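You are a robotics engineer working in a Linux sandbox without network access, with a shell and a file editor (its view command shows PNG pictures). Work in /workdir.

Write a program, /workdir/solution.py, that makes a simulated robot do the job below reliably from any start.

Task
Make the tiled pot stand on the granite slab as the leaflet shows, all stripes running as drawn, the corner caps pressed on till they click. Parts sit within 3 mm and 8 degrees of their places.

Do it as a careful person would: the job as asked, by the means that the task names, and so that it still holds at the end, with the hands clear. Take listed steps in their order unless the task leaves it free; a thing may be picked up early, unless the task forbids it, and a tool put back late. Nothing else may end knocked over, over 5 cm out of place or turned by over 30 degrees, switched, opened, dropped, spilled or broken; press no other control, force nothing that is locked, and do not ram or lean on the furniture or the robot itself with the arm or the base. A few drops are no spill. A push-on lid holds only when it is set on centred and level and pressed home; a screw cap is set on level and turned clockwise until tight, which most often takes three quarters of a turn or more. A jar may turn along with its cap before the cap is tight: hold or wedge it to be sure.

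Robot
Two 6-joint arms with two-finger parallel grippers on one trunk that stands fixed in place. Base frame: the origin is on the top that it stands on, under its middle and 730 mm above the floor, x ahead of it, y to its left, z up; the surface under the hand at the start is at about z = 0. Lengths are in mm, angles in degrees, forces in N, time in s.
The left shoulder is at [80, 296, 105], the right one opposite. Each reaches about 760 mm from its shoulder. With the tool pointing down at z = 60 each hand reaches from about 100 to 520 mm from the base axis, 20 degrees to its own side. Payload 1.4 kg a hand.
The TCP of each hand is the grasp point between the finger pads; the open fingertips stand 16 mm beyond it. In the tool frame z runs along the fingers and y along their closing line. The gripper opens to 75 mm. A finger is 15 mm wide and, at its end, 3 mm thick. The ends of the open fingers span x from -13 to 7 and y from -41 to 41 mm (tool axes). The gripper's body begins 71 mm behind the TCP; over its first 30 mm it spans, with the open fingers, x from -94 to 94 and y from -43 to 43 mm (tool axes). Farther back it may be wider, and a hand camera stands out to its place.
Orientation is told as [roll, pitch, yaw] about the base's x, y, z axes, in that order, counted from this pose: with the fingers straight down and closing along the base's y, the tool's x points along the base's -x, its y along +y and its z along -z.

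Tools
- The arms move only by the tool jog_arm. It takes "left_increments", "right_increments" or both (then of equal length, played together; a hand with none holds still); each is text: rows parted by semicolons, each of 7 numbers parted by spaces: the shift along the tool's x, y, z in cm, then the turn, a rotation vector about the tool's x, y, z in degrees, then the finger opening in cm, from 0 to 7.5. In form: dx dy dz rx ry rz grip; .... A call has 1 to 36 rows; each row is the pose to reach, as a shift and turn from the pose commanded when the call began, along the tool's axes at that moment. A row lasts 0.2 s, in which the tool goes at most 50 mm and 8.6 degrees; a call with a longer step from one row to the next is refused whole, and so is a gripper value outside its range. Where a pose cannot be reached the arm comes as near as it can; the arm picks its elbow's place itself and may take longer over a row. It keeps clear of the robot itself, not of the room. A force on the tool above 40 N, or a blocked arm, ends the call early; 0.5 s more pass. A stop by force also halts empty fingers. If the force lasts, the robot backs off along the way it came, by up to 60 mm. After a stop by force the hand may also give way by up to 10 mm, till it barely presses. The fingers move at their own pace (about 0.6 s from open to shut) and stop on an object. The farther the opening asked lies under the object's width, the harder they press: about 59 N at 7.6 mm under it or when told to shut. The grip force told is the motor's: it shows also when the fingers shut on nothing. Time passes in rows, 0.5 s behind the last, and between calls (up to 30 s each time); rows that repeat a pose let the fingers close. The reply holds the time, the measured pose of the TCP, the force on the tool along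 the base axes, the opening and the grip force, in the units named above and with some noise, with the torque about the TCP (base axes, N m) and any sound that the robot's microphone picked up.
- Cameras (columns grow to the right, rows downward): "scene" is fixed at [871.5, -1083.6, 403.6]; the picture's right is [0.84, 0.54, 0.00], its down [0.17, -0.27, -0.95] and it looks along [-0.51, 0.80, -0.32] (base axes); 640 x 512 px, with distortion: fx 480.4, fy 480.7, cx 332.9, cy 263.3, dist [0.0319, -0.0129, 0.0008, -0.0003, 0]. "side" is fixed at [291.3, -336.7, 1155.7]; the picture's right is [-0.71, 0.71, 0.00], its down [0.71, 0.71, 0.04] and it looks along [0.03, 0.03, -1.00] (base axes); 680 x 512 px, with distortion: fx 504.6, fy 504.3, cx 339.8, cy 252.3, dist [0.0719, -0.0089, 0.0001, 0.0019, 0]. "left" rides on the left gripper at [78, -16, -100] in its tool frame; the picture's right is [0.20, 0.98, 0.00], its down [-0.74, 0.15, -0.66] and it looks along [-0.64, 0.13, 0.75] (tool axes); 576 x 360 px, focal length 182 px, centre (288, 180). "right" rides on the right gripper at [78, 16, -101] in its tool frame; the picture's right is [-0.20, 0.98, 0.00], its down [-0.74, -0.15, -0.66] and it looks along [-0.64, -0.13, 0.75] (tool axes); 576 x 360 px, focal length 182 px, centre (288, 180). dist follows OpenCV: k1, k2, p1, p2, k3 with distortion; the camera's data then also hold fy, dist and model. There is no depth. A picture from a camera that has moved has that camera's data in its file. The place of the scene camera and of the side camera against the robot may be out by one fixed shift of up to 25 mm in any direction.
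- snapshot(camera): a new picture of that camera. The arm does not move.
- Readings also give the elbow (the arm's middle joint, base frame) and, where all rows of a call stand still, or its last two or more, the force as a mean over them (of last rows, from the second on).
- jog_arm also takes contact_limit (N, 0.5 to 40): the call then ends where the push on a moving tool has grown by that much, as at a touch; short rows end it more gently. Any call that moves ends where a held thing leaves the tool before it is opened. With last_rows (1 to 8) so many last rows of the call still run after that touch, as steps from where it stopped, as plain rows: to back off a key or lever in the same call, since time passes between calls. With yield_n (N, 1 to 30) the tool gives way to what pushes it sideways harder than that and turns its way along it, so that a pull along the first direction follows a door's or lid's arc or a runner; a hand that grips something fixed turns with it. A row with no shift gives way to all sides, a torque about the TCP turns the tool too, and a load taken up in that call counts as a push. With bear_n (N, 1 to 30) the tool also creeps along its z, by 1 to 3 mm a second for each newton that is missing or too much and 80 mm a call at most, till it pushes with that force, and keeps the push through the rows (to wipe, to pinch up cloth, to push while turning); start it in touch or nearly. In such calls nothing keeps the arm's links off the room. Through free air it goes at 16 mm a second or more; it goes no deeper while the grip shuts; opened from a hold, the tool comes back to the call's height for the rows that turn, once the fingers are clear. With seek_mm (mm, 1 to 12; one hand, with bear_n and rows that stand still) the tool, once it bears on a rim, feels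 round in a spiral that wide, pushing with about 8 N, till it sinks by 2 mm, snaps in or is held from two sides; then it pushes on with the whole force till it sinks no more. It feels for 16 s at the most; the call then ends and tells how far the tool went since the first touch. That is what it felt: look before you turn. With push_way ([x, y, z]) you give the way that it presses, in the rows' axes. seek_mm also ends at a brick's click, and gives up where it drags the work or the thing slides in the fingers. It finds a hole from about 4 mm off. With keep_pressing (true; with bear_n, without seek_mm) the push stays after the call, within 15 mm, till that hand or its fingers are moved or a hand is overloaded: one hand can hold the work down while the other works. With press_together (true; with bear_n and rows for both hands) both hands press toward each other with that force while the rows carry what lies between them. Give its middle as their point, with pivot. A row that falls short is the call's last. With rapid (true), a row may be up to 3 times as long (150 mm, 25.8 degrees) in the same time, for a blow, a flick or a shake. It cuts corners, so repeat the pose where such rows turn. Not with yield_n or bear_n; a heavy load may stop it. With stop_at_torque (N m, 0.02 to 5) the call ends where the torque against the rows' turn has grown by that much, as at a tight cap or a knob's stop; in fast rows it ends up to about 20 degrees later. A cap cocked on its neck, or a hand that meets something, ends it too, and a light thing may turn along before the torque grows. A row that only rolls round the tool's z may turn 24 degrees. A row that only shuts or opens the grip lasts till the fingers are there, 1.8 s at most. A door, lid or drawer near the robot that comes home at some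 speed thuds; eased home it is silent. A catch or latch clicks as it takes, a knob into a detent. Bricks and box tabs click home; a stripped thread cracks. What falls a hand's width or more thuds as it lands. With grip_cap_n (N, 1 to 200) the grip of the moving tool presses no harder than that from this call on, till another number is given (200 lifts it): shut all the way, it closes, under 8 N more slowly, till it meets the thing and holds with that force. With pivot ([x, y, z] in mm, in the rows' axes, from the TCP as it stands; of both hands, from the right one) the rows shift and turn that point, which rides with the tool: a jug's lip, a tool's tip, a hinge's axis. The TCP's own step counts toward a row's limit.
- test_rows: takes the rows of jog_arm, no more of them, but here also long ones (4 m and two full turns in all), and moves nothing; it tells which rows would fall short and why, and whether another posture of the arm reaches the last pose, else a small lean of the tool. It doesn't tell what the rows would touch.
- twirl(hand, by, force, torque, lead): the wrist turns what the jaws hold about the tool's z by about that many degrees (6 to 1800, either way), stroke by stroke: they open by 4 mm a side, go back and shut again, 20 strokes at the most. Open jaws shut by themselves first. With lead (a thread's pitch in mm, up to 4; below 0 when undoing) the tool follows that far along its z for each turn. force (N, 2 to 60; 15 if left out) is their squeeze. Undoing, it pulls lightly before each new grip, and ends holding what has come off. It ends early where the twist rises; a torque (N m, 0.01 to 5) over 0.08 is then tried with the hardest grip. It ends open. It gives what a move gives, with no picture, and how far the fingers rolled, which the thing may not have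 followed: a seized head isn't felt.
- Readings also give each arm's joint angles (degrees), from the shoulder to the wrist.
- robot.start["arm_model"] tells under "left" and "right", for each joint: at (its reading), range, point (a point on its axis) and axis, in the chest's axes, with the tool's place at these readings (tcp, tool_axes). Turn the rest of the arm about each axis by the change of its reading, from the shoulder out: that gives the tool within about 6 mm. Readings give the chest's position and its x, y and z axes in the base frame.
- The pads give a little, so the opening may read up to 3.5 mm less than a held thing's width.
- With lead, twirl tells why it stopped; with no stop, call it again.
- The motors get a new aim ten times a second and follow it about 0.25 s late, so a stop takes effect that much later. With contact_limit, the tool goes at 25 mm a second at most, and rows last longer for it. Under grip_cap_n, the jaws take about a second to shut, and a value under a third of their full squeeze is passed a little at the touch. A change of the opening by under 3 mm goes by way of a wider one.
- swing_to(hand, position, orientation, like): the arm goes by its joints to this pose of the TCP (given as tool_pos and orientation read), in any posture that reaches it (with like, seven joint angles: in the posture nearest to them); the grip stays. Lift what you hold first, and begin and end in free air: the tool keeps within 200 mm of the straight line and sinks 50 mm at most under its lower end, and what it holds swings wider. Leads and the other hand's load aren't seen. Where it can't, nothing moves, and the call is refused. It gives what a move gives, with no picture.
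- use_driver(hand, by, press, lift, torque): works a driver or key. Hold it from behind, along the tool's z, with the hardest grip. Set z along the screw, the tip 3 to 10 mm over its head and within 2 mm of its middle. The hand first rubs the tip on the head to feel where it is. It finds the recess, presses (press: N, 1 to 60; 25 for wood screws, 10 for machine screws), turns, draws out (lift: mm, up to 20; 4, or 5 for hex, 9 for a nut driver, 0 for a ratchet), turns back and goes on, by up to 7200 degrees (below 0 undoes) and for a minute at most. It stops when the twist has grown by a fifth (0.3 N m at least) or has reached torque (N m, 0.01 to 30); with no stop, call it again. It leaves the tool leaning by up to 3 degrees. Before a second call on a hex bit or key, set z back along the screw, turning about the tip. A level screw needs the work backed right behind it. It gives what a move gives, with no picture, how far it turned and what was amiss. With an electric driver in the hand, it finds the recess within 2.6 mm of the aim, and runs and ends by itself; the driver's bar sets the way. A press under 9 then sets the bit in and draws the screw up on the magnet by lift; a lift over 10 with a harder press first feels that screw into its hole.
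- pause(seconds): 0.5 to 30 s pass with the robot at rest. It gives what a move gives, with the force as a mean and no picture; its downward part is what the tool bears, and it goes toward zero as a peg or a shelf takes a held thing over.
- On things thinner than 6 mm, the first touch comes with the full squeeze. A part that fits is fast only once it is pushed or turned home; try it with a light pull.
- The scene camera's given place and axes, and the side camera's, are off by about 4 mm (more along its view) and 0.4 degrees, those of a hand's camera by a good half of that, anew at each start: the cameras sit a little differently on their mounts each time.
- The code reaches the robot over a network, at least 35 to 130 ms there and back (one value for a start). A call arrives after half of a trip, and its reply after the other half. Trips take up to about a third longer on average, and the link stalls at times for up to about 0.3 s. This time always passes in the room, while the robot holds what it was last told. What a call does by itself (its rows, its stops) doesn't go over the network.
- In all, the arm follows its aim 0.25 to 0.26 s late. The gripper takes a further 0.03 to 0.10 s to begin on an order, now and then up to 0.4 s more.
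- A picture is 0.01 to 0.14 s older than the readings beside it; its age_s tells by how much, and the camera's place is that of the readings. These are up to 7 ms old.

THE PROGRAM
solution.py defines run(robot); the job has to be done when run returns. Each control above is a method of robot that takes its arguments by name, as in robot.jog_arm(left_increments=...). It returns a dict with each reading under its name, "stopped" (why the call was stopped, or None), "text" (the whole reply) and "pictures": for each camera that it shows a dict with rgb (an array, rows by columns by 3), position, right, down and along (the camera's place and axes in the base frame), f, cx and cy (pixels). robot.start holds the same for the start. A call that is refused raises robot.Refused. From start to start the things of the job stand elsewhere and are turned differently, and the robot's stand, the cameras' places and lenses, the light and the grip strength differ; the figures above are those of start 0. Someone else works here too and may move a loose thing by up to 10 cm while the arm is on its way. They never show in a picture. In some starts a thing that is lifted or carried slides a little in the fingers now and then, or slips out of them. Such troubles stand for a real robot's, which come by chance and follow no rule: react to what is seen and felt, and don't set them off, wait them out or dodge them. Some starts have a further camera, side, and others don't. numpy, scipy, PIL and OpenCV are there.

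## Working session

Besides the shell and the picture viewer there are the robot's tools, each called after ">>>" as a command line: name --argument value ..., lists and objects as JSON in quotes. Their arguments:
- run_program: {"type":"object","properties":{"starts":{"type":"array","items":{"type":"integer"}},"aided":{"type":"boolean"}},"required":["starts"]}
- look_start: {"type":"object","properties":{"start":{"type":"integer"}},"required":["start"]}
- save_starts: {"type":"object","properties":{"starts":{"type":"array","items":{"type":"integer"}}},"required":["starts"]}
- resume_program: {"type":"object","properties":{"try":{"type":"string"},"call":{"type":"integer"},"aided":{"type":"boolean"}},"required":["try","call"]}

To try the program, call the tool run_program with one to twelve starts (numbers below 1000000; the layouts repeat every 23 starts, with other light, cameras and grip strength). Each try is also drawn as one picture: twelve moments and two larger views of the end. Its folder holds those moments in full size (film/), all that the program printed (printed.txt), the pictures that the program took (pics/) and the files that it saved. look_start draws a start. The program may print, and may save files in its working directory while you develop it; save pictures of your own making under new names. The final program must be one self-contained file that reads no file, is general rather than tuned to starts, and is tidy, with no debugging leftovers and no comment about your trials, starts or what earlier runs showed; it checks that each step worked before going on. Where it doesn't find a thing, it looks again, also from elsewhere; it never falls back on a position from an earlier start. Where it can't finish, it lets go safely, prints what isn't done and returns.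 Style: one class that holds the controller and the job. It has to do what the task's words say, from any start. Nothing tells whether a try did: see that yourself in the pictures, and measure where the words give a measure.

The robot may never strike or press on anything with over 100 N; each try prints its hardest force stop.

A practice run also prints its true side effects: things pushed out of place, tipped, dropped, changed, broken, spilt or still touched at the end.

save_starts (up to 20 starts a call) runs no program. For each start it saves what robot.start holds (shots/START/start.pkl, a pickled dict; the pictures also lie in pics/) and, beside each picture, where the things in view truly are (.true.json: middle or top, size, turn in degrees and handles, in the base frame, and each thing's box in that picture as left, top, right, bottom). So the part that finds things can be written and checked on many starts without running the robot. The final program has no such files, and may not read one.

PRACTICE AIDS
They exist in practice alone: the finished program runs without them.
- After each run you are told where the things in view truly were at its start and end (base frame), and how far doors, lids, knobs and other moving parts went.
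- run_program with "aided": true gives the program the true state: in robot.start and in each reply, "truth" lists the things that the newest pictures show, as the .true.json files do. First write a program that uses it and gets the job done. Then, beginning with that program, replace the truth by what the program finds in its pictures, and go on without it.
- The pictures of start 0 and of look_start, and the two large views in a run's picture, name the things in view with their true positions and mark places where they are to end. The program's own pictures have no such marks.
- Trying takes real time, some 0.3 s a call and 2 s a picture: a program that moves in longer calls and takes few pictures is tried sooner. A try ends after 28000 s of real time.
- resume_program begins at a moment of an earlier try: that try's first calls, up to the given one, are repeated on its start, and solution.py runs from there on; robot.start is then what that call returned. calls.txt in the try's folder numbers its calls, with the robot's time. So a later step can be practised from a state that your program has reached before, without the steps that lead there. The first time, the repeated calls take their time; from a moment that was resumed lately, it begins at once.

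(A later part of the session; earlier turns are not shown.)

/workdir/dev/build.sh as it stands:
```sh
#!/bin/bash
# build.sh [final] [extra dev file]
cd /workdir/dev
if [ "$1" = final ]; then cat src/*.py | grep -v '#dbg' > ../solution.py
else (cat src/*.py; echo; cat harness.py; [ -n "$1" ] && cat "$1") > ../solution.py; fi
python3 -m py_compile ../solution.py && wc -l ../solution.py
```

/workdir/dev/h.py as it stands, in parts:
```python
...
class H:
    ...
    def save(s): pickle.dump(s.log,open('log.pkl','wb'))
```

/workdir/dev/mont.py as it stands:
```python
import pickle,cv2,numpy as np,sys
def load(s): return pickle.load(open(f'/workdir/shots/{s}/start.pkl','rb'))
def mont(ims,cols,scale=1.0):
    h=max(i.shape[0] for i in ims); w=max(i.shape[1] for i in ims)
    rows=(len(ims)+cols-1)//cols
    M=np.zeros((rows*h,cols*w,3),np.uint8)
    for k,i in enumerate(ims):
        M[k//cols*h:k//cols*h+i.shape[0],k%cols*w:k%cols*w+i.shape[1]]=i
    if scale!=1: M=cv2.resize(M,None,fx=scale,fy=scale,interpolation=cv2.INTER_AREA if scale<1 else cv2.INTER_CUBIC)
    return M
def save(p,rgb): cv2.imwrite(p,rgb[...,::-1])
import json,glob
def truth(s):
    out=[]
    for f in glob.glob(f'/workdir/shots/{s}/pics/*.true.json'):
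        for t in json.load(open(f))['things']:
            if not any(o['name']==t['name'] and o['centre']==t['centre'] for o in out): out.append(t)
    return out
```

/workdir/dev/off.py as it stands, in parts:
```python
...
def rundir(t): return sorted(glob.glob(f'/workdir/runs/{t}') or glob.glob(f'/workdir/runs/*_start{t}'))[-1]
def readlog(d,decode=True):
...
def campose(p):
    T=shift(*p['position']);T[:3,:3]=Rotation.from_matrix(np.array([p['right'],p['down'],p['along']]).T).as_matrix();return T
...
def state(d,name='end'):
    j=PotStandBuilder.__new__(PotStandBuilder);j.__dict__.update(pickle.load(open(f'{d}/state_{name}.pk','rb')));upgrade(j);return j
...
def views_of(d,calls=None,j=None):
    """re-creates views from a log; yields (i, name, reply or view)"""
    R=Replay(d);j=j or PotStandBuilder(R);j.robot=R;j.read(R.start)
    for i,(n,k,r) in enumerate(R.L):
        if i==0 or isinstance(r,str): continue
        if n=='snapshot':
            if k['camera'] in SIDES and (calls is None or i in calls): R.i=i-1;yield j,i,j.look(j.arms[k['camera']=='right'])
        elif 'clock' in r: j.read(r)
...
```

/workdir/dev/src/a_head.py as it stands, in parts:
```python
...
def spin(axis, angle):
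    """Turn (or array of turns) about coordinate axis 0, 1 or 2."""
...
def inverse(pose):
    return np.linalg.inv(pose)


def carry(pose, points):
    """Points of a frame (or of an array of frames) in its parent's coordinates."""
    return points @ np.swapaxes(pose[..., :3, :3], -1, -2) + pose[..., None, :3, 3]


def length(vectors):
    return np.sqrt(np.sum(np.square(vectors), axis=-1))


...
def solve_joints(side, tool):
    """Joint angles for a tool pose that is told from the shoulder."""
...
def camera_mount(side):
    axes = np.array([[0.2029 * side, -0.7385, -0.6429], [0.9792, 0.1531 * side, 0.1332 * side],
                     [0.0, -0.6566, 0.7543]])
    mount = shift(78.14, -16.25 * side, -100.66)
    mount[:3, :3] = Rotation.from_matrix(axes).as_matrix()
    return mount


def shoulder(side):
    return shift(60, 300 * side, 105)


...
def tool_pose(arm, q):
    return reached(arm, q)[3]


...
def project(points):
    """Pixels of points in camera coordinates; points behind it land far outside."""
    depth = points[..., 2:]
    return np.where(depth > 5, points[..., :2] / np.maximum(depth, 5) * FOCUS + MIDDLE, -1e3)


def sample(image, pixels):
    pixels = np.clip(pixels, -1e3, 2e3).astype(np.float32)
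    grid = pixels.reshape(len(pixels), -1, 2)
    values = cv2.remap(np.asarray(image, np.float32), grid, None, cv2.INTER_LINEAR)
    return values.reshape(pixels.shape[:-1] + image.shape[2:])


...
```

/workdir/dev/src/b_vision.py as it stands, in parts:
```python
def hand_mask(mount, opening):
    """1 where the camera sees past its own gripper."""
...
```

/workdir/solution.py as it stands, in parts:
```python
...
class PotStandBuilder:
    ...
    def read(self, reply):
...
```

```bash
cd /workdir/dev; sed -n 251,500p src/g_work.py; cat src/h_run.py; cat harness.py; cat x_drag.py
```

```text
        barrier = RIDGE if kind in TILES else PIN_TOP - SLAB_TOP
        stage, bias, misses, blocked = "carried", np.eye(4), 0, 0
        for view, seen, goal in self.sightings(arm, place):
            seen = view.tool @ bias @ inverse(view.tool) @ seen
            *aside, height = (inverse(goal) @ seen)[:3, 3]
            if stage == "pressed":
                if self.has_entered(view, kind, seen, goal, misses):
                    return self.release(arm, self.slab @ place, inserted=True)
                misses, blocked = misses + 1, blocked + (height > barrier + 5.5)
                if kind == "cap" and 4.6 <= height < 11:
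                    true = along_ray(view, seen, goal[2, 3] + barrier)     # it rests on the stud
                    if length((true - seen)[:3, 3]) < 4:
                        bias, seen = inverse(view.tool) @ true @ inverse(seen) @ view.tool @ bias, true
            if blocked > 1 or misses > 3:
                return
            tool = goal @ inverse(seen) @ view.tool
            if stage == "pressed" and kind == "cap" and misses == 2 and 4.6 <= height < 11:
                down = -inverse(tool)[:3, 2]
                self.play(arm, np.array([arm.q] * 3), bear_n=6, seek_mm=3, push_way=down.tolist())
            elif stage == "lined up" and length(aside) < 4:
                self.descend(arm, tool, barrier + 10, push=4)
                stage = "pressed"
            else:
                self.descend(arm, shift(z=barrier + 4) @ tool, 9)
                stage = "lined up"

    def set_down(self, arm):
        """Puts the held part where it can be taken up with a better grasp."""
        kind = arm.held.kind
        spot, _ = self.free_spot(arm, kind, inverse(arm.held.pose))
        if spot is None:
            raise RuntimeError(f"there is no room to set the {NAMES[kind]} down")
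        debug("spot", spot[:2, 3])  #dbg
        tool = spot @ inverse(arm.held.pose)
        hover = joints_for(arm, shift(z=34) @ tool)
        if not self.travel(arm, hover) or arm.held is None:
            self.seen[length(self.ground - spot[:3, 3]) < 45] = 0
            return
        view = self.look(arm)
        self.note_parts(view, 250)
        if self.table_room(kind, spot[None])[0] > 5:
            self.descend(arm, spot @ inverse(self.sight_held(view)), 16, push=5)
            if arm.held is not None:
                self.release(arm, levelled(tool_pose(arm, arm.q) @ arm.held.pose, 0))

    def deliver(self, arm):
        """Takes the held part to the slab, or to the table if this grasp is no good there."""
        costs, places = self.slot_costs(arm, arm.held.kind, inverse(arm.held.pose)[None])
        if not np.isfinite(costs[0]) or not arm.held.tries:
            return self.set_down(arm)
        slot, place = places[0]
        arm.held.tries -= 1
        slot.failures += 1
        if slot.kind in TILES and self.is_hemmed_in(arm.held, place):
            self.let_in(arm, place)
        else:
            self.insert(arm, place)

    # ------------------------------------------------------------------------ checking
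    def judge(self, view, slab, kind, place, inserted=False):
        """The part that a view shows near a place, and whether it is seated there.

        A cap or strip that rests on its pins fits the picture only well beside its place.  A strip
        that was seen going down over its pins need only be there still.
        """
        goal = slab @ place
        others = [part for part in self.on_slab() if length((part.pose - goal)[:2, 3]) > 10]
        free = (2, 2, 2.5, 3, 3, 0.01 if kind == "cap" else 2)
        home = {"cap": (2, 2, 0.7, 0.5, 0.5, 0.01), "strip": (1.5, 1.5, 0.5, 0.3, 0.3, 0.5)}
        found = fit_part(view, kind, goal, home.get(kind, free), (6, 4, 2.5, 1.5)[kind != "cap":], others)
        off = to_vector(inverse(goal) @ found.pose)
        if kind == "cap":
            found.seated = found.share > 0.78 and found.likeness > 0.6 and length(off[:2]) < 2
        elif kind == "strip":
            found.seated = (inserted and redness(view, goal) > 0.03
                            or found.share > 0.7 and found.likeness > 0.4 and length(off[:2]) < 2.5)
        else:
            found.seated = (found.share > 0.5 and found.likeness > 0.6
                            and length(off[:2]) < 1.8 and off[2] < 2 and length(off[3:]) < 3)
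        debug("JUDGE", kind, off, float(found.share), float(found.likeness), found.seated)  #dbg
        if not found.seated:
            found = fit_part(view, kind, goal, free, (6, 4, 2.5, 1.5), others)
            found.seated = False
            debug("judge free", kind, to_vector(inverse(goal) @ found.pose), float(found.share), float(found.likeness))  #dbg
        found.seen = found.seated or found.share > 0.5 and found.likeness > 0.6
        return found

    def at_slot(self, kind):
        """A (loose part, free slot, place) where such a part lies nearly right, or None."""
        for part, slot in itertools.product(self.loose(kind), self.slots):
            for place in slot.pose @ symmetries(kind) if slot.kind == kind else ():
                off = to_vector(inverse(self.slab @ place) @ part.pose)
                if length(off[:2]) < 7 and abs(off[5]) < 11 and part.nudges < 4:
                    return part, slot, place
        return None

    def views_of(self, pose):
        """Yields views of a place on the slab with the slab's pose in them, the nearest first."""
        if length((tool_pose(self.active, self.active.q) - pose)[:2, 3]) < 60:
            view = self.look(self.active)
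            slab = self.sight_slab(view, self.slab, 3)
            if slab is not None:
                yield view, slab
        yield from self.overlook_slab(self.take_over(self.nearest_arm()), 3)

    def fill(self, slot, place):
        """Takes a slot as done."""
        self.slots = [other for other in self.slots if other is not slot]
        self.placed.append(Record(kind=slot.kind, slot=slot, pose=place))
        seated = self.on_slab()[-1]
        self.parts = [part for part in self.parts
                      if part.kind != slot.kind or length((part.pose - seated.pose)[:2, 3]) > 9]

    def seat(self, part, slot, place):
        """Checks a part that lies at its place, and rubs a tile home that rides on a rib."""
        part.nudges += 1
        astray = None
        for view, slab in self.views_of(part.pose):
            found = self.judge(view, slab, part.kind, place, part.inserted)
            if found.seated or part.kind == "cap" and self.clicks > self.count("cap") and found.seen:
                self.drop(part)
                return self.fill(slot, place)
            if found.seen and part.kind in TILES:
                part.pose = self.slab @ inverse(slab) @ found.pose
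                way = part.pose[:2, 2] * 20 + (self.slab @ place - part.pose)[:2, 3]
                return self.prod(part, 6, np.r_[(9 + 2 * part.nudges) * way / length(way), 0])
            astray = found if found.seen else astray
        if astray is None:
            self.drop(part)
            self.lost = part.pose
        else:
            part.pose, part.nudges = astray.pose, 4

    def count(self, kind):
        return sum(part.kind == kind for part in self.placed)

    def nearest_arm(self):
        return min(self.arms, key=lambda arm: length((arm.base - self.slab)[:2, 3]))

    def click_caps(self):
        """Presses the placed caps, the latest first, till as many clicks are heard as there are caps."""
        caps = [part for part in self.on_slab() if part.kind == "cap"]
        for push, cap in itertools.product((16, 30), caps[::-1]):
            if self.clicks < len(caps):
                self.prod(cap, push)

    def recover(self, kind):
        """Looks for a part that has left the fingers."""
        def nearby():
            return sum(length((part.pose - place)[:2, 3]) < 150 for part in self.loose(kind))

        place, self.lost = levelled(self.lost, 0), None
        known, by_slab = nearby(), self.slab_gap(place[None, :3, 3])[0] < 100
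        self.doubt(place)
        self.rise(self.active, 70)
        self.set_grip(self.active, OPEN)
        self.note_parts(self.look(self.active), 300, kind if by_slab else None)
        if by_slab and nearby() <= known:
            self.search_slab(kind)

    def inspect(self):
        """Looks the work over from several sides and reopens the places that are not right."""
        suspects = [part for part in self.placed if part.kind != "cap" or self.clicks < 4]
        for view, slab in self.overlook_slab(self.take_over(self.nearest_arm()), 4):
            suspects = [part for part in suspects
                        if not self.judge(view, slab, part.kind, part.pose).seated]
            if not suspects:
                return
        for part in suspects:
            debug("SUSPECT", part.kind, part.pose[:2, 3])  #dbg
            self.placed = [other for other in self.placed if other is not part]
            self.slots.append(part.slot)
            if part.kind == "strip":                   # it may stand askew on its pins
                self.prod(loose_part(part.kind, self.slab @ part.pose), 10)
            self.parts.append(loose_part(part.kind, self.slab @ part.pose, inserted=True))

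    # ------------------------------------------------------------------------ the whole job
    def step(self, kind):
        """Does the next thing toward filling a place of this kind."""
        keep(self, _DBG.n)  #dbg
        nearly = self.at_slot(kind)
        if self.active.held is not None:
            self.deliver(self.active)
        elif self.lost is not None:
            self.recover(kind)
        elif nearly is not None:
            caps = self.count("cap")
            self.seat(*nearly)
            if self.count("cap") > caps:
                self.click_caps()
        else:
            self.fetch(kind)

    def assemble(self):
        """Fills the places in the leaflet's order; stops at a step that cannot be finished."""
        for kind in STEPS:
            patience = 0
            while any(slot.kind == kind for slot in self.slots):
                left = len(self.slots)
                self.step(kind)
                patience = 0 if len(self.slots) < left else patience + 1
                if patience > PATIENCE:
                    raise RuntimeError(f"one {NAMES[kind]} could not be found or put in its place")
            self.click_caps()

    def work(self):
        try:
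            if self.slab is None:
                self.survey()
            for _ in range(3):
                self.assemble()
                self.inspect()
                if not self.slots:
                    break
        except RuntimeError as error:
            print("Stopped:", error)
            debug(_tb.format_exc())  #dbg
        self.withdraw()

    def withdraw(self):
        """Puts down what is held, takes the hands away and tells what is not done."""
        for arm in self.arms:
            for _ in range(3):
                if arm.held is not None:
                    with suppress(RuntimeError):
                        self.set_down(arm)
            if self.slab is not None:
                self.park(arm)
        for kind in STEPS:
            missing = sum(slot.kind == kind for slot in self.slots)
            if missing:
                print(f"Not done: {missing} x {NAMES[kind]} not in place")
        if self.clicks < self.count("cap"):
            print("Not done: a corner cap was not heard to click")


def run(robot):
    PotStandBuilder(robot).work()

# ======================= dev harness
import pickle as _pk, time as _time, traceback as _tb, os as _os
np.set_printoptions(precision=2, suppress=True, linewidth=200)
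_DBG = Record(n=0, file=None, log=[], clock=0)
LIMIT = 2000; PATIENCE = 24
def debug(*a):
    line = f"[{_DBG.n}] " + " ".join(f"{x:.2f}" if isinstance(x, float) else str(x) for x in a)
    if _DBG.file: _DBG.file.write(line + "\n"); _DBG.file.flush()
    else: print(line)
class Logged:
    def __init__(s, robot):
        s.r = robot; s.Refused = robot.Refused; s.start = robot.start; s.f = open('log.pk', 'wb')
        _DBG.file = open('debug.txt', 'w'); s.put('start', {}, robot.start)
    def put(s, n, k, r):
        if isinstance(r, dict):
            r = dict(r); r['pictures'] = {c: {a: (cv2.imencode('.png', b)[1] if a == 'rgb' else b) for a, b in p.items()} for c, p in r.get('pictures', {}).items()}
        _pk.dump((n, k, r), s.f); s.f.flush()
    def __getattr__(s, n):
        def f(**k):
            _DBG.n += 1
            try: r = getattr(s.r, n)(**k)
            except s.Refused as e:
                s.put(n, k, str(e)); debug('refused', n, str(e)[:200]); raise
            s.put(n, k, r)
            if r.get('clock', 0) > LIMIT: raise TimeoutError('dev limit')
            return r
        return f
def keep(job, name):
    if _DBG.file: _pk.dump({k: v for k, v in job.__dict__.items() if k != 'robot'}, open(f'state_{name}.pk', 'wb'))
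def upgrade(j):
    for k, v in dict(clicks=0, fetches=0, lost=None, interest=np.ones(2211), footing=list(FEET)).items(): j.__dict__.setdefault(k, v)
    for p in j.parts: p.__dict__.setdefault('nudges', 0); p.__dict__.setdefault("inserted", False); p.__dict__.setdefault("upright", False)
    j.lookouts = lookout_postures()
def restore(job, path):
    r = job.robot; job.__dict__.update(_pk.load(open(path, 'rb'))); job.robot = r; job.__dict__.pop('views', None); upgrade(job)
    if 'clock' in r.start: job.read(r.start)
    for a in job.arms: a.unsure = True
def main(job): job.work()
def run(robot):
    job = PotStandBuilder(Logged(robot)); t = _time.process_time()
    try: main(job)
    except Exception: print(_tb.format_exc()[-700:]); debug(_tb.format_exc())
    keep(job, 'end'); debug('cpu', _time.process_time() - t, 'rss', __import__('resource').getrusage(0).ru_maxrss // 1024)

def main(job):
    job.survey()
    global strokes
    full = strokes
    strokes = lambda kind: (s for s in full(kind) if not s[2])
    kind = ('strip', 'cap', 'grey')[int(abs(job.slab[0, 3]) * 10) % 3]
    choice = job.choose_shove(job.loose(kind))
    strokes = full
    if choice:
        before = choice[1].pose.copy()
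        job.shove(*choice)
        debug('DRAG', kind, choice[3], (choice[1].pose - before)[:2, 3], any(p is choice[1] for p in job.parts))
        job.failed_picks = []
    job.work()
```

```bash
cd /workdir; ls; ls shots | tr '\n' ' '; echo; ls shots/0 shots/0/pics runs/021_start115 runs/021_start115/film | head -70; cat dev/off.py | head -60
```

```text
__pycache__
dev
pics
runs
shots
solution.py
start0
0 1 10 11 12 13 14 15 16 17 18 19 2 20 21 22 23 24 25 26 27 28 29 3 30 31 32 33 34 35 36 37 38 39 4 5 6 7 8 9 
runs/021_start115:
calls.txt
debug.txt
film
film.png
log.pk
pics
printed.txt
solution.py
state_100.pk
state_101.pk
state_107.pk
state_115.pk
state_116.pk
state_124.pk
state_132.pk
state_137.pk
state_146.pk
state_159.pk
state_164.pk
state_176.pk
state_184.pk
state_185.pk
state_187.pk
state_189.pk
state_201.pk
state_210.pk
state_211.pk
state_216.pk
state_222.pk
state_234.pk
state_243.pk
state_258.pk
state_266.pk
state_267.pk
state_270.pk
state_285.pk
state_294.pk
state_295.pk
state_303.pk
state_311.pk
state_312.pk
state_318.pk
state_319.pk
state_322.pk
state_329.pk
state_337.pk
state_338.pk
state_344.pk
state_352.pk
state_353.pk
state_362.pk
state_370.pk
state_371.pk
state_381.pk
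state_387.pk
state_395.pk
state_403.pk
state_404.pk
state_412.pk
state_420.pk
state_421.pk
state_429.pk
state_439.pk
state_440.pk
state_448.pk
state_458.pk
state_459.pk
state_471.pk
state_481.pk
# offline helpers: from off import *
import glob,pickle,sys,os,time
exec(''.join(open(f).read() for f in sorted(glob.glob('/workdir/dev/src/*.py')))+open('/workdir/dev/harness.py').read())
from mont import mont,save,truth
def rundir(t): return sorted(glob.glob(f'/workdir/runs/{t}') or glob.glob(f'/workdir/runs/*_start{t}'))[-1]
def readlog(d,decode=True):
    L=[];f=open(d+'/log.pk','rb')
    while True:
        try: n,k,r=pickle.load(f)
        except Exception: break
        if isinstance(r,dict) and decode:
            for p in r['pictures'].values(): p['rgb']=cv2.imdecode(p['rgb'],1)
        L.append((n,k,r))
    return L
class End(BaseException): pass
class Replay:
    class Refused(Exception): pass
    def __init__(s,d,until=10**9): s.L=readlog(d,False);s.start=s.L[0][2];s.i=0;s.until=until
    def __getattr__(s,n):
        def f(**k):
            s.i+=1;_DBG.n=s.i
            if s.i>=len(s.L) or s.i>s.until: raise End
            m,kk,r=s.L[s.i]
            if m!=n: print('diverged',s.i,m,n);raise End
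            if isinstance(r,str): raise s.Refused(r)
            r=dict(r);r['pictures']={c:dict(p,rgb=cv2.imdecode(p['rgb'],1)) for c,p in r['pictures'].items()}
            return r
        return f
def campose(p):
    T=shift(*p['position']);T[:3,:3]=Rotation.from_matrix(np.array([p['right'],p['down'],p['along']]).T).as_matrix();return T
def dots(im,px,c,s=1):
    for u in px.reshape(-1,2):
        x,y=np.round((u+.5)*s-.5).astype(int)
        if 0<=x<im.shape[1] and 0<=y<im.shape[0]: im[y,x]=c
def state(d,name='end'):
    j=PotStandBuilder.__new__(PotStandBuilder);j.__dict__.update(pickle.load(open(f'{d}/state_{name}.pk','rb')));upgrade(j);return j
import re
KN={'brass corner cap':'cap','walnut edge strip':'strip','brown centre tile':'centre','grey striped tile':'grey','cream striped tile':'cream','granite slab':'slab'}
def world_truth(s,j):
    T=truth(s%23);S=[t for t in T if 'slab' in t['name']][0];A=flat(*S['centre'][:2],S['yaw'])
    A=A@spin(2,90*round((heading(j.slab)-heading(A))/90));M=j.slab@inverse(A)
    return [(KN[t['name']],M@flat(*t['centre'][:2],t['yaw'])) for t in T if t['name'] in KN and 'slab' not in t['name']]
def thaw(j,v):
    v.image=v.image.astype(np.float32);j.situate(v);return v
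def pic(L,i): 
    p=list(L[i][2]['pictures'].values())[0]['rgb'];return p if p.ndim==3 else cv2.imdecode(p,1)
def zoom(L,calls,box=(215,110,365,230),s=2.5,cols=3,f='a.png'):
    ims=[]
    for i in calls:
        im=cv2.resize(pic(L,i)[box[1]:box[3],box[0]:box[2]],None,fx=s,fy=s,interpolation=cv2.INTER_CUBIC);cv2.putText(im,str(i),(2,14),0,.5,(0,255,0));ims.append(im)
    save(f,mont(ims,cols))
def views_of(d,calls=None,j=None):
    """re-creates views from a log; yields (i, name, reply or view)"""
    R=Replay(d);j=j or PotStandBuilder(R);j.robot=R;j.read(R.start)
    for i,(n,k,r) in enumerate(R.L):
        if i==0 or isinstance(r,str): continue
        if n=='snapshot':
            if k['camera'] in SIDES and (calls is None or i in calls): R.i=i-1;yield j,i,j.look(j.arms[k['camera']=='right'])
        elif 'clock' in r: j.read(r)
def states(d): return sorted(int(re.findall(r'_(\d+)\.pk',f)[0]) for f in glob.glob(d+'/state_*.pk') if re.findall(r'_(\d+)\.pk',f))
```

```bash
cd /workdir; ls runs/021_start115/film; ls shots/0/pics; df -h /workdir | tail -1
```

```text
00_0s.png
01_36s.png
02_63s.png
03_110s.png
04_141s.png
05_241s.png
06_306s.png
07_434s.png
08_548s.png
09_761s.png
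10_894s.png
11_1010s.png
000_left.json
000_left.png
000_left.true.json
000_right.json
000_right.png
000_right.true.json
000_scene.json
000_scene.png
000_scene.true.json
000_side.json
000_side.png
000_side.true.json
/dev/vda        252G  9.5G   72G  12% /
```

View /workdir/runs/021_start115/film.png

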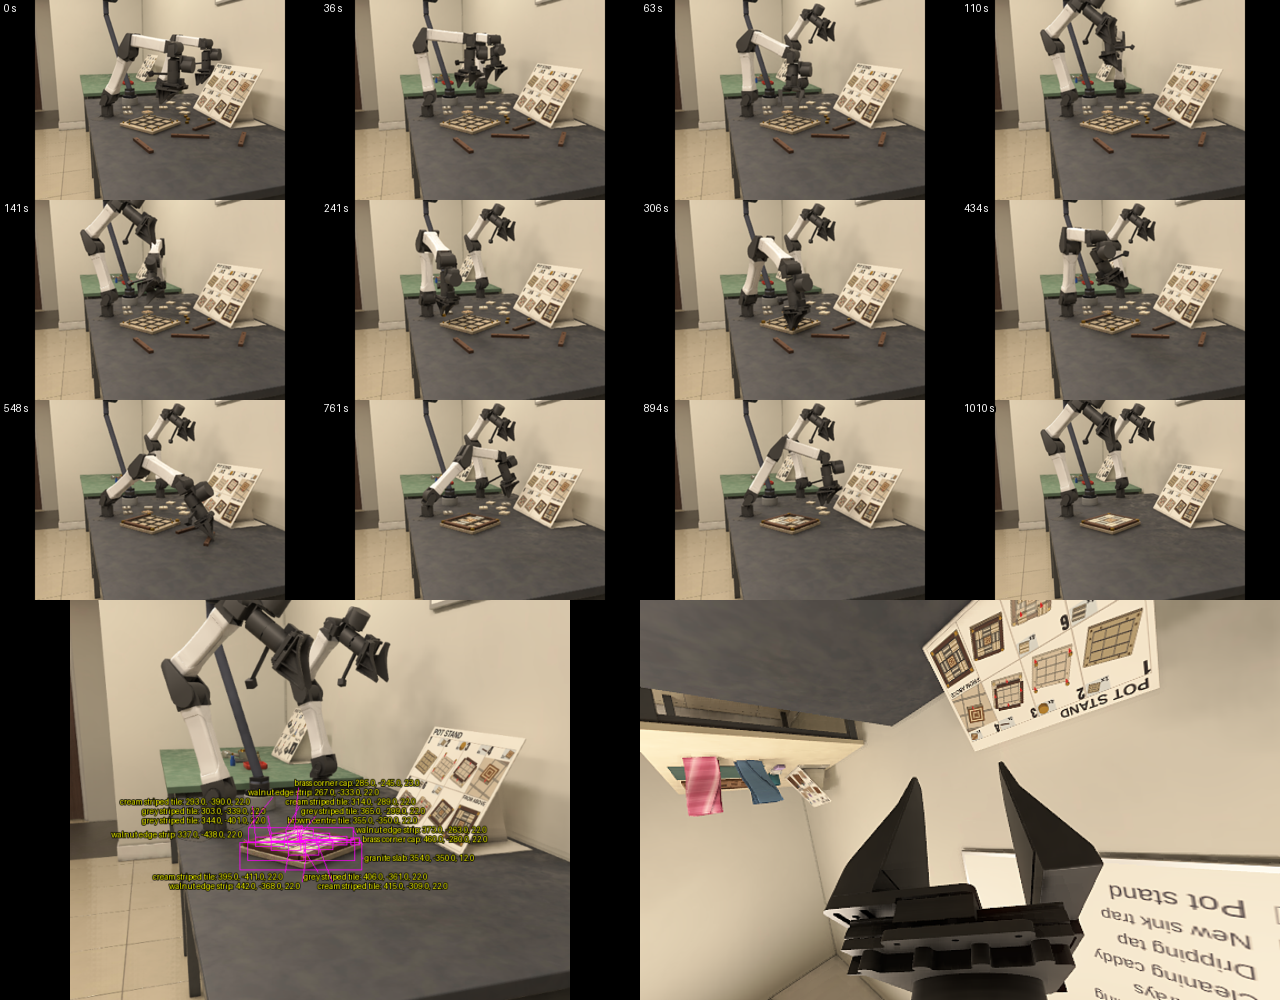

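```bash
cd /workdir/dev; cat > t81.py <<'E'
from off import *
ims=[]
for run in ['021_start115','021_start124','021_start90']:
    d=rundir(run); j=state(d); L=readlog(d,False)
    snaps=[i for i,(n,k,r) in enumerate(L) if n=='snapshot']
    best=None
    for jj,i,v in views_of(d,set(snaps),None):
        arm=j.arms[v.arm.name=='right']
        cam=tool_pose(arm,v.q)@arm.mount
        # leaflet plane
        P=j.leaflet@spin(1,-60)
        u,w=np.meshgrid(np.arange(220,-220,-0.7),np.arange(310,-10,-0.7))
        c=carry(inverse(cam)@P,np.array([[70,-155,0.],[140,-100,0],[10,-205,0],[140,-205,0],[10,-100,0]]))
        px=project(c); ok=(sample(v.clear,px)>0.99).all()
        dist=length(c[0])
        if ok and (best is None or dist<best[0]): best=(dist,i,sample(v.image,project(carry(inverse(cam)@P,np.stack([w,u,0*u],-1)))))
        last=(cam,v)
    print(run,best[0],best[1])
    cam,v=last
    x,y=np.meshgrid(np.arange(-130,130,260/458),np.arange(130,-130,-260/458))
    top=sample(v.image,project(carry(inverse(cam)@j.slab,np.stack([x,y,0*x+27],-1))))
    ims.append(np.hstack([best[2][:458],top[:458]]).astype(np.uint8))
save('a.png',np.vstack(ims))
E
python3 t81.py
```

```text
[98] heard snap 1
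[113] heard snap 2
[135] heard snap 3
[162] heard snap 4
021_start115 235.24378049633384 78
[78] heard snap 1
[100] heard snap 2
[118] heard snap 3
[147] heard snap 4
021_start124 425.63820239260554 55
[82] heard snap 1
[99] heard snap 2
[117] heard snap 3
[146] heard snap 4
021_start90 308.5172142159722 217
```

View /workdir/dev/a.png

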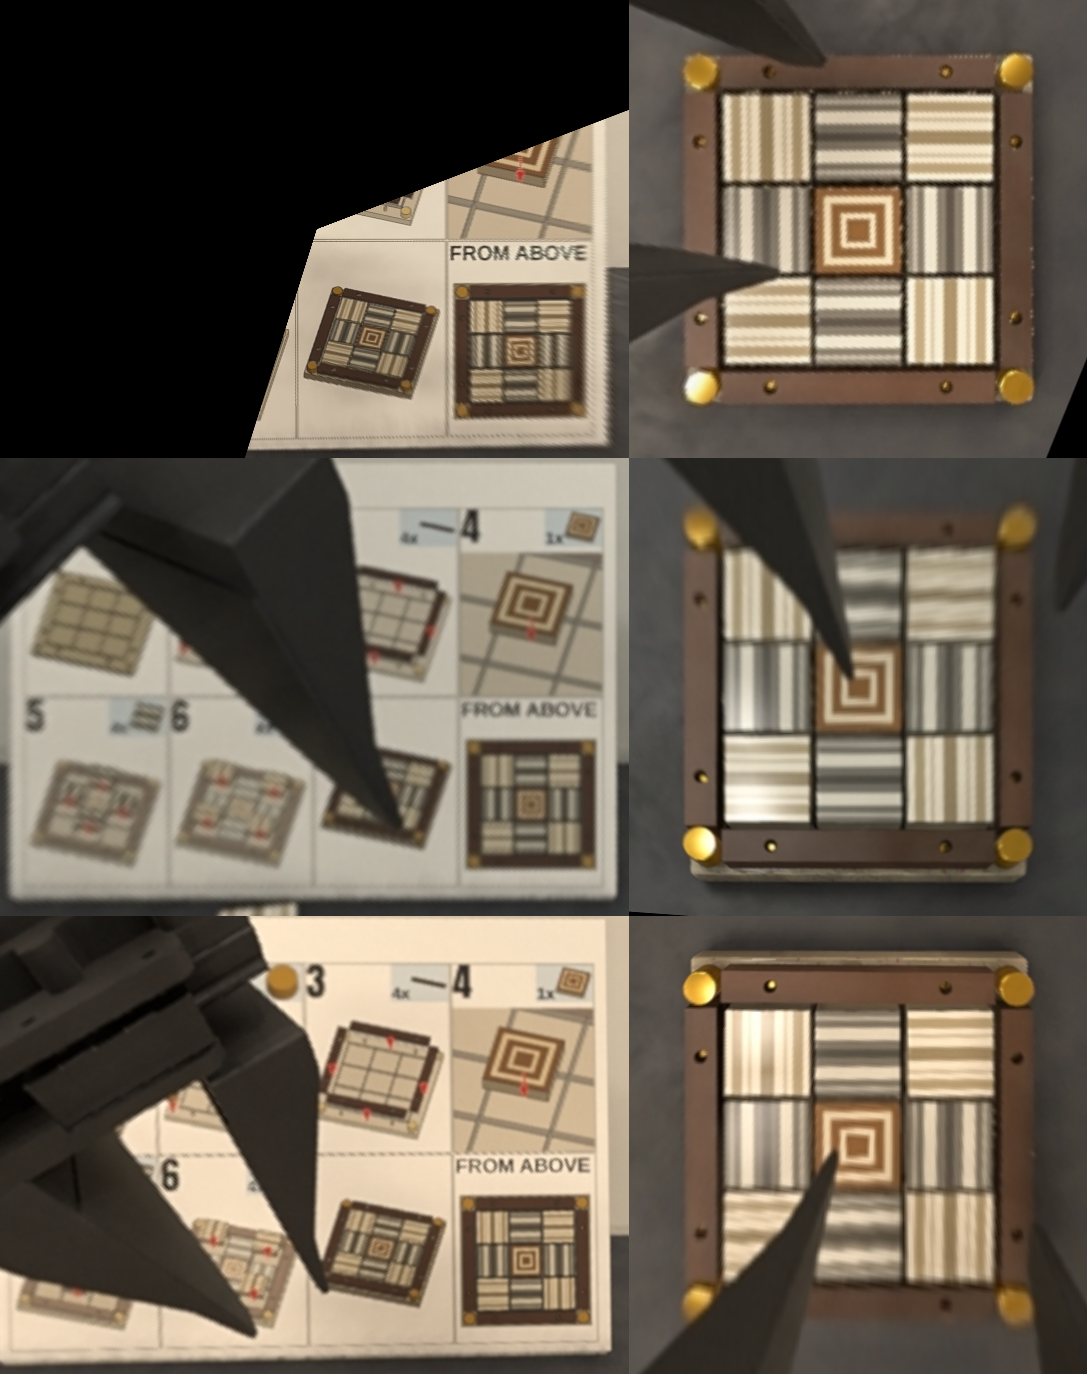

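```bash
cd /workdir/dev; cat > t82.py <<'E'
from off import *
import off
off.debug=lambda *a:None
ims=[]
for d in sorted(glob.glob('/workdir/runs/02[01]_*')+glob.glob('/workdir/runs/015_*')):
    try: j=state(d)
    except Exception as e: continue
    L=readlog(d,False)
    best=None
    P=j.leaflet@spin(1,-60)
    for i,(n,k,r) in enumerate(L):
        if n!='snapshot' or isinstance(r,str): continue
        arm=j.arms[k['camera']=='right']; p=r['pictures'][k['camera']]
        q=solve_joints(arm.side, inverse(shoulder(arm.side))@campose(p)@inverse(camera_mount(arm.side)))
        cam=tool_pose(arm,q)@arm.mount
        c=carry(inverse(cam)@P,np.array([[70,-155,0.],[125,-105,0],[15,-205,0],[125,-205,0],[15,-105,0]]))
        if best is not None and length(c[0])>best[0]: continue
        m=hand_mask(arm.mount,40)*hand_mask(arm.mount,75)
        if (sample(m,project(c))>0.99).all(): best=(length(c[0]),cam,p['rgb'])
    if best is None: print('none',d); continue
    u,w=np.meshgrid(np.arange(-85,-225,-0.7),np.arange(140,0,-0.7))
    im=sample(cv2.imdecode(best[2],1),project(carry(inverse(best[1])@P,np.stack([w,u,0*u],-1)))).astype(np.uint8).copy()
    s=int(d.split('start')[1]); cv2.putText(im,f'{s}/{s%23}',(2,14),0,.5,(255,0,0))
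    ims.append(im)
save('a.png',mont(ims,7))
E
python3 t82.py
```

```text
(no output)
```

View /workdir/dev/a.png

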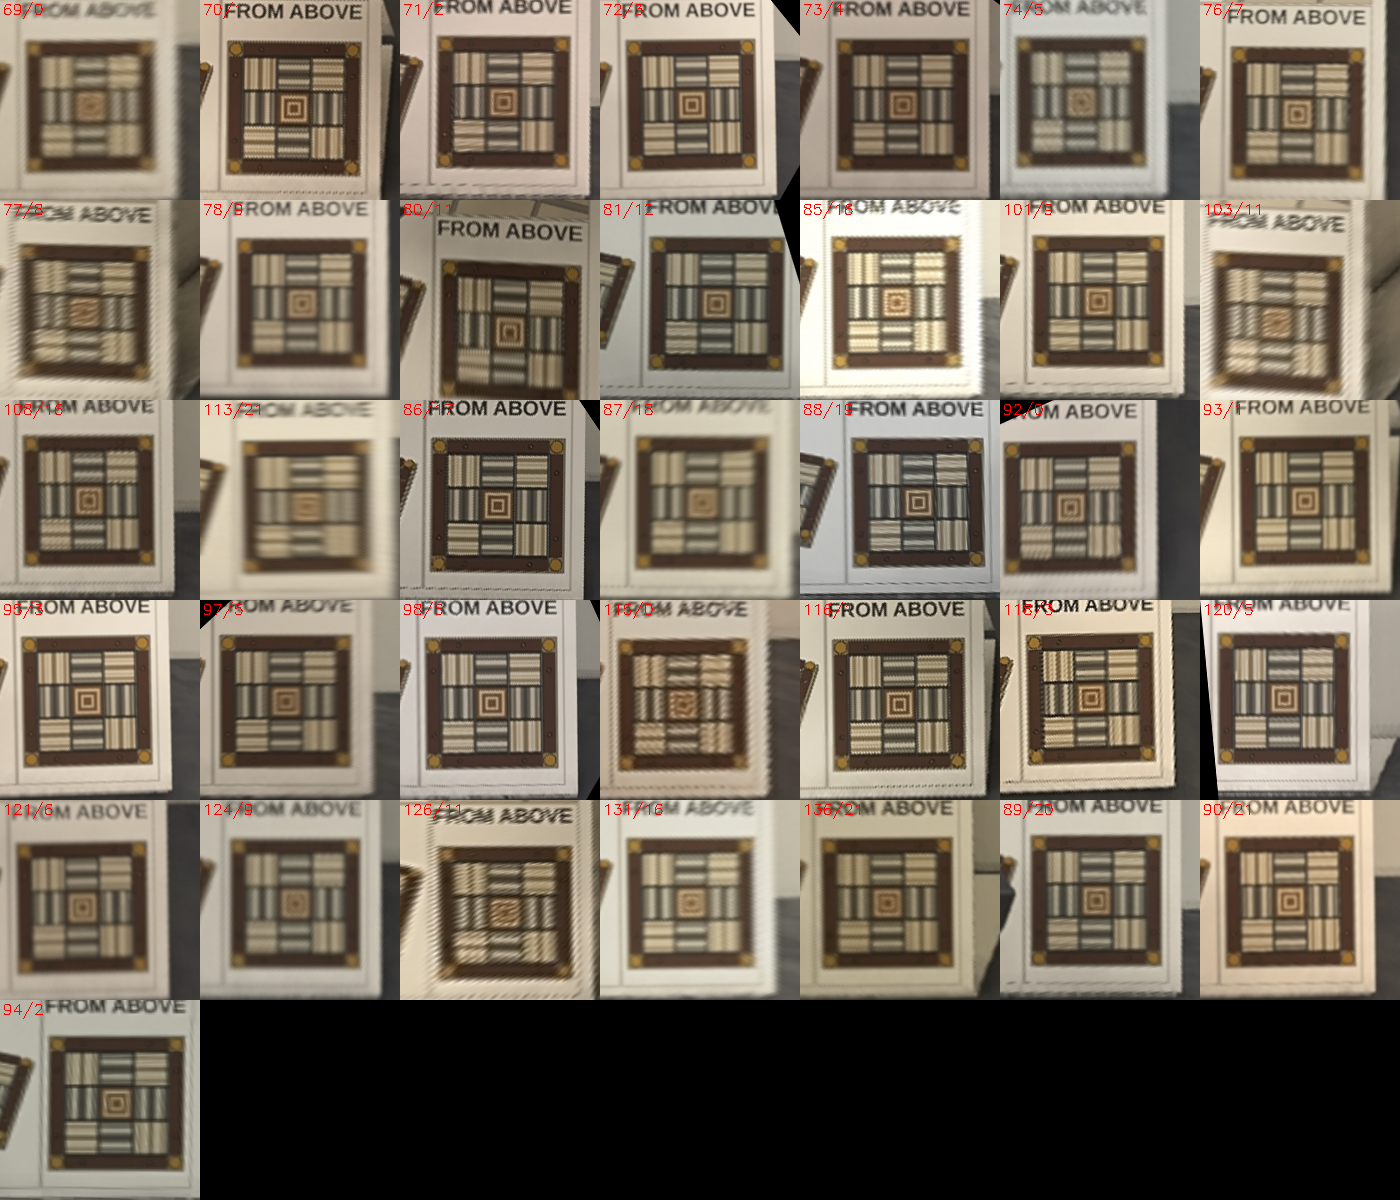

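```bash
cd /workdir/dev; cp -r src /tmp/src_021; ./build.sh final; cd ..; awk 'length>100{print FILENAME":"FNR": "length}' solution.py | wc -l; python3 -m pyflakes solution.py 2>&1 | head; python3 - <<'E'
import re,ast
s=open('/workdir/solution.py').read()
t=ast.parse(s)
names=set()
for n in ast.walk(t):
    if isinstance(n,(ast.FunctionDef,)): names.add(n.name)
for n in t.body:
    if isinstance(n,ast.Assign):
        for x in ast.walk(n.targets[0]):
            if isinstance(x,ast.Name): names.add(x.id)
print([n for n in names if len(re.findall(r'\b'+n+r'\b',s))<2])
print(sorted((n.end_lineno-n.lineno,n.name) for n in ast.walk(t) if isinstance(n,ast.FunctionDef))[-12:])
print([n.name for n in ast.walk(t) if isinstance(n,ast.FunctionDef) and not ast.get_docstring(n)])
E
cd dev; for f in src/*.py; do awk 'length>100 && !/#dbg/{print FILENAME":"FNR": "$0}' $f; done | cut -c1-60 | wc -l
```

```text
2093 ../solution.py
43
python3.13: No module named pyflakes
['__init__', 'wrap']
[(25, 'find_slab'), (25, 'play'), (26, 'fit_pose'), (27, 'insert'), (27, 'search'), (29, 'find_leaflet'), (29, 'part_edges'), (29, 'resemblance'), (31, 'adjust_models'), (32, 'find_edges'), (34, 'find_parts'), (35, 'pick')]
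['shift', 'flat', 'heading', 'lean', 'levelled', 'to_vector', 'inverse', 'length', 'wrap', 'segment_distance', 'half_size', 'width', 'camera_mount', 'shoulder', 'tool_pose', 'set_model', 'resampled', 'sample', 'fill_hull', 'round_edge', 'moved_edges', 'run', '__init__', 'other', 'read', 'look', 'slab_gap', 'drop', 'loose', 'count', 'nearest_arm', 'work', 'misses', 'all_misses', 'nearby']
43
```

```bash
cd /workdir/dev; cat t78.py; python3 t78.py 2>&1 | tail -40; ls ../runs | wc -l
```

```text
from off import *
n=0
for d in sorted(glob.glob('/workdir/runs/01[0-5]_*')+glob.glob('/workdir/runs/02*')):
    if not os.path.exists(d+'/state_end.pk'): continue
    try: j=state(d)
    except Exception as e: continue
    n+=1; ev=[]
    for l in open(d+'/debug.txt'):
        m=re.match(r'\[(\d+)\] LOST (\w+) \S+ \[(.*?)\]',l)
        if m:
            p=np.array(m[3].split(),float); ev.append((int(m[1]),m[2],int(j.slab_gap(np.array([[p[0],p[1],10]]))[0]),int(p[2])))
    if ev: print(d[14:],ev)
print(n)
011_start13 [(369, 'cream', 55, 69)]
011_start6 [(367, 'grey', 110, 73)]
012_start47 [(362, 'cream', -10, 71)]
012_start55 [(221, 'strip', 121, 65), (295, 'grey', -10, 78), (398, 'cream', -9, 67)]
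015_start72 [(92, 'cap', -10, 67), (524, 'grey', 111, 75)]
015_start76 [(192, 'strip', 248, 70)]
020_start108 [(162, 'strip', -10, 66), (222, 'strip', 146, 57)]
020_start86 [(237, 'strip', 35, 61)]
020_start93 [(301, 'grey', 76, 75), (348, 'cream', 58, 72)]
021_start115 [(319, 'grey', 206, 75)]
021_start120 [(349, 'grey', 192, 79)]
62
87
```

```bash
cd /workdir/dev; cat sub.py; for f in src/*.py; do awk 'length>100 && !/#dbg/{print substr(FILENAME,5,1) FNR": "$0}' $f; done
```

```text
def sub(p,*pairs):
    p='/workdir/dev/src/'+p;s=open(p).read()
    for a,b in pairs:
        assert s.count(a)==1,(p,a,s.count(a))
        s=s.replace(a,b)
    open(p,'w').write(s)
def cut(p,start,end,new):
    p='/workdir/dev/src/'+p;s=open(p).read();assert s.count(start)==1,(start,s.count(start))
    i=s.index(start);k=len(s) if end is None else s.index(end,i+1);open(p,'w').write(s[:i]+new+s[k:])
a78: TRUNK = np.array([(0, 0, 25, 52), (0, 0, 70, 46)] + [(-z / 4, 0, 110 + z, 42) for z in range(0, 500, 40)]
a332:     gaps = [segment_distance(centres, *np.moveaxis(carry(upper, BALLS[0][[0, -1], :3]), -2, 0)[..., None, :]) - 42]
a408:             yield way, shift(*start[:2], 2.5 - THICKNESS), RUN_UP - 3, *((70, 3) if along else (140, 0))
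b78:             lines.append(round_edge((DOWEL, 0, top), HOLE_RADIUS, np.arange(18) * np.pi / 9, -1, ANY))
b131:         (part, moved_edges(part.pose, part_edges(part.kind, carry(inverse(part.pose), eye[None])[0], inlaid=True)))
b135:         blockers.append(Record(kind=view.held.kind, pose=inverse(guess) @ view.tool @ view.held.pose))
b144:         fit.sound = all(fit.met[group == k].mean() > 0.5 for k in range(4) if np.sum(group == k) > 9)
b263:     free = min(np.mean(zone) if len(zone) else 0.6 if strict else 0.8 for zone in [beside[ring]] + ends)
b280:             holes[place] = np.average(along, weights=contrast ** 2 * (np.abs(along - along[peak]) < 7))
b335:         for score, column, row, index in best_matches(image, patterns, 0.5, int(25 / scale), span // 12):
b354:     found = find_parts(view, slab @ shift(z=SLAB_TOP + RIDGE), 150 + int(1.2 * HALF[kind][0]), kind, True)
b356:             range(0, 360, 90), (-75, 0, 75), (-25, 0, 25), () if kind == "cap" else (10, 23, 36, 50)):
b357:         plane = slab @ spin(2, side) @ flat(SLAB_HALF, along, turn, SLAB_TOP + RIDGE) @ spin(1, tilt)
b360:             found += find_parts(view, plane @ shift(x=10), 45 + int(1.6 * HALF[kind][0]), kind, True)
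b382:         covered |= hidden(eye, eye + 3 * (points - eye), other.pose, half_size(other.kind) + (4, 4, 0))
d95:         floor = np.minimum((centres[..., 2] - radii).min(axis=-1), 3 * guard_room(arm.side, q, grip) - 12)
d101:         others, sizes = arm_balls(self.other(arm), self.other(arm).q if other_q is None else other_q)
d170:         path = joints_for(arm, np.array([shift(*part) @ start for part in np.linspace(0, move, 41)]))
d203:         rows = np.vstack([arm.command, *(self.line(arm, tool, (0, 0, lift), 5) if lift > 3 else ())])
e208:             return lines_up(view, part, [one for one in self.on_slab() if one.kind in ("strip", "centre")])
e238:         """Whether a view can have shown that share of a part where it seems to lie, within reach."""
e265:         """The parts of a kind, but for the known ones, that a view shows on the table if only in part."""
e320:         """Looks over the slab from several sides for a part that has fallen on it, or into place."""
e324:                 if slot.kind == kind and slot.failures and self.judge(view, slab, kind, slot.pose).seated:
f17:                      for part in self.on_slab() if not overlap(part, ignore) or part.kind != ignore.kind]
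f68:         middle = self.ground[(self.seen > 0.3) & (self.ground[:, 0] > 100) & (self.inland(self.ground) > 15)]
f81:                 onward = np.minimum(onward, ending[index] + self.strain(taker, spots @ poses[index])[1])
f104:                 costs += np.where(np.isfinite(ending), ending, 50) + self.grudge(arm, part.pose @ poses)
f130:         """How ill a part would lie at these spots: far off, beside the robot or close to other things."""
f132:         back = np.maximum(200 - spots[..., 0, 3], 0) + 4 * np.maximum(-self.inland(spots[..., :3, 3]), 0)
f133:         return far * (1 + far / 120) / 5 + back / 8 + (40 - self.table_room(part.kind, spots, part)) / 4
g6:         spread = (slack, slack, *((3, 3, 3) if raised else (2, 0.4, 0.4)), 0.01 if kind == "cap" else slack)
g10:         double = raised and any(part is known for known in self.parts) and self.is_placed(view, found)
g25:         found = self.glimpses(view, part.kind, levelled(part.pose, 0), 100 + int(1.2 * HALF[part.kind][0]),
g78:             worth *= np.minimum(length((self.lookouts - view.q) / (40, 35, 40, 25, 20, 70)) / 1.5, 1)
g161:         costs = [self.poke_costs(arm, part, move=move) + 3 * (arm is not self.active) for arm in self.arms]
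g167:         """One step toward having a part of this kind in a hand; one that defies the fingers is moved."""
g192:         """Brings the held part over a place, and yields (view, where it is seen, where it is to go)."""
g236:         """Whether the held part, seen at this pose, has gone down over its pins or between its ribs."""
g263:                         bias, seen = inverse(view.tool) @ true @ inverse(seen) @ view.tool @ bias, true
g320:         found = fit_part(view, kind, goal, home.get(kind, free), (6, 4, 2.5, 1.5)[kind != "cap":], others)
g370:             if found.seated or part.kind == "cap" and self.clicks > self.count("cap") and found.seen:
g391:         """Presses the placed caps, the latest first, till as many clicks are heard as there are caps."""
```

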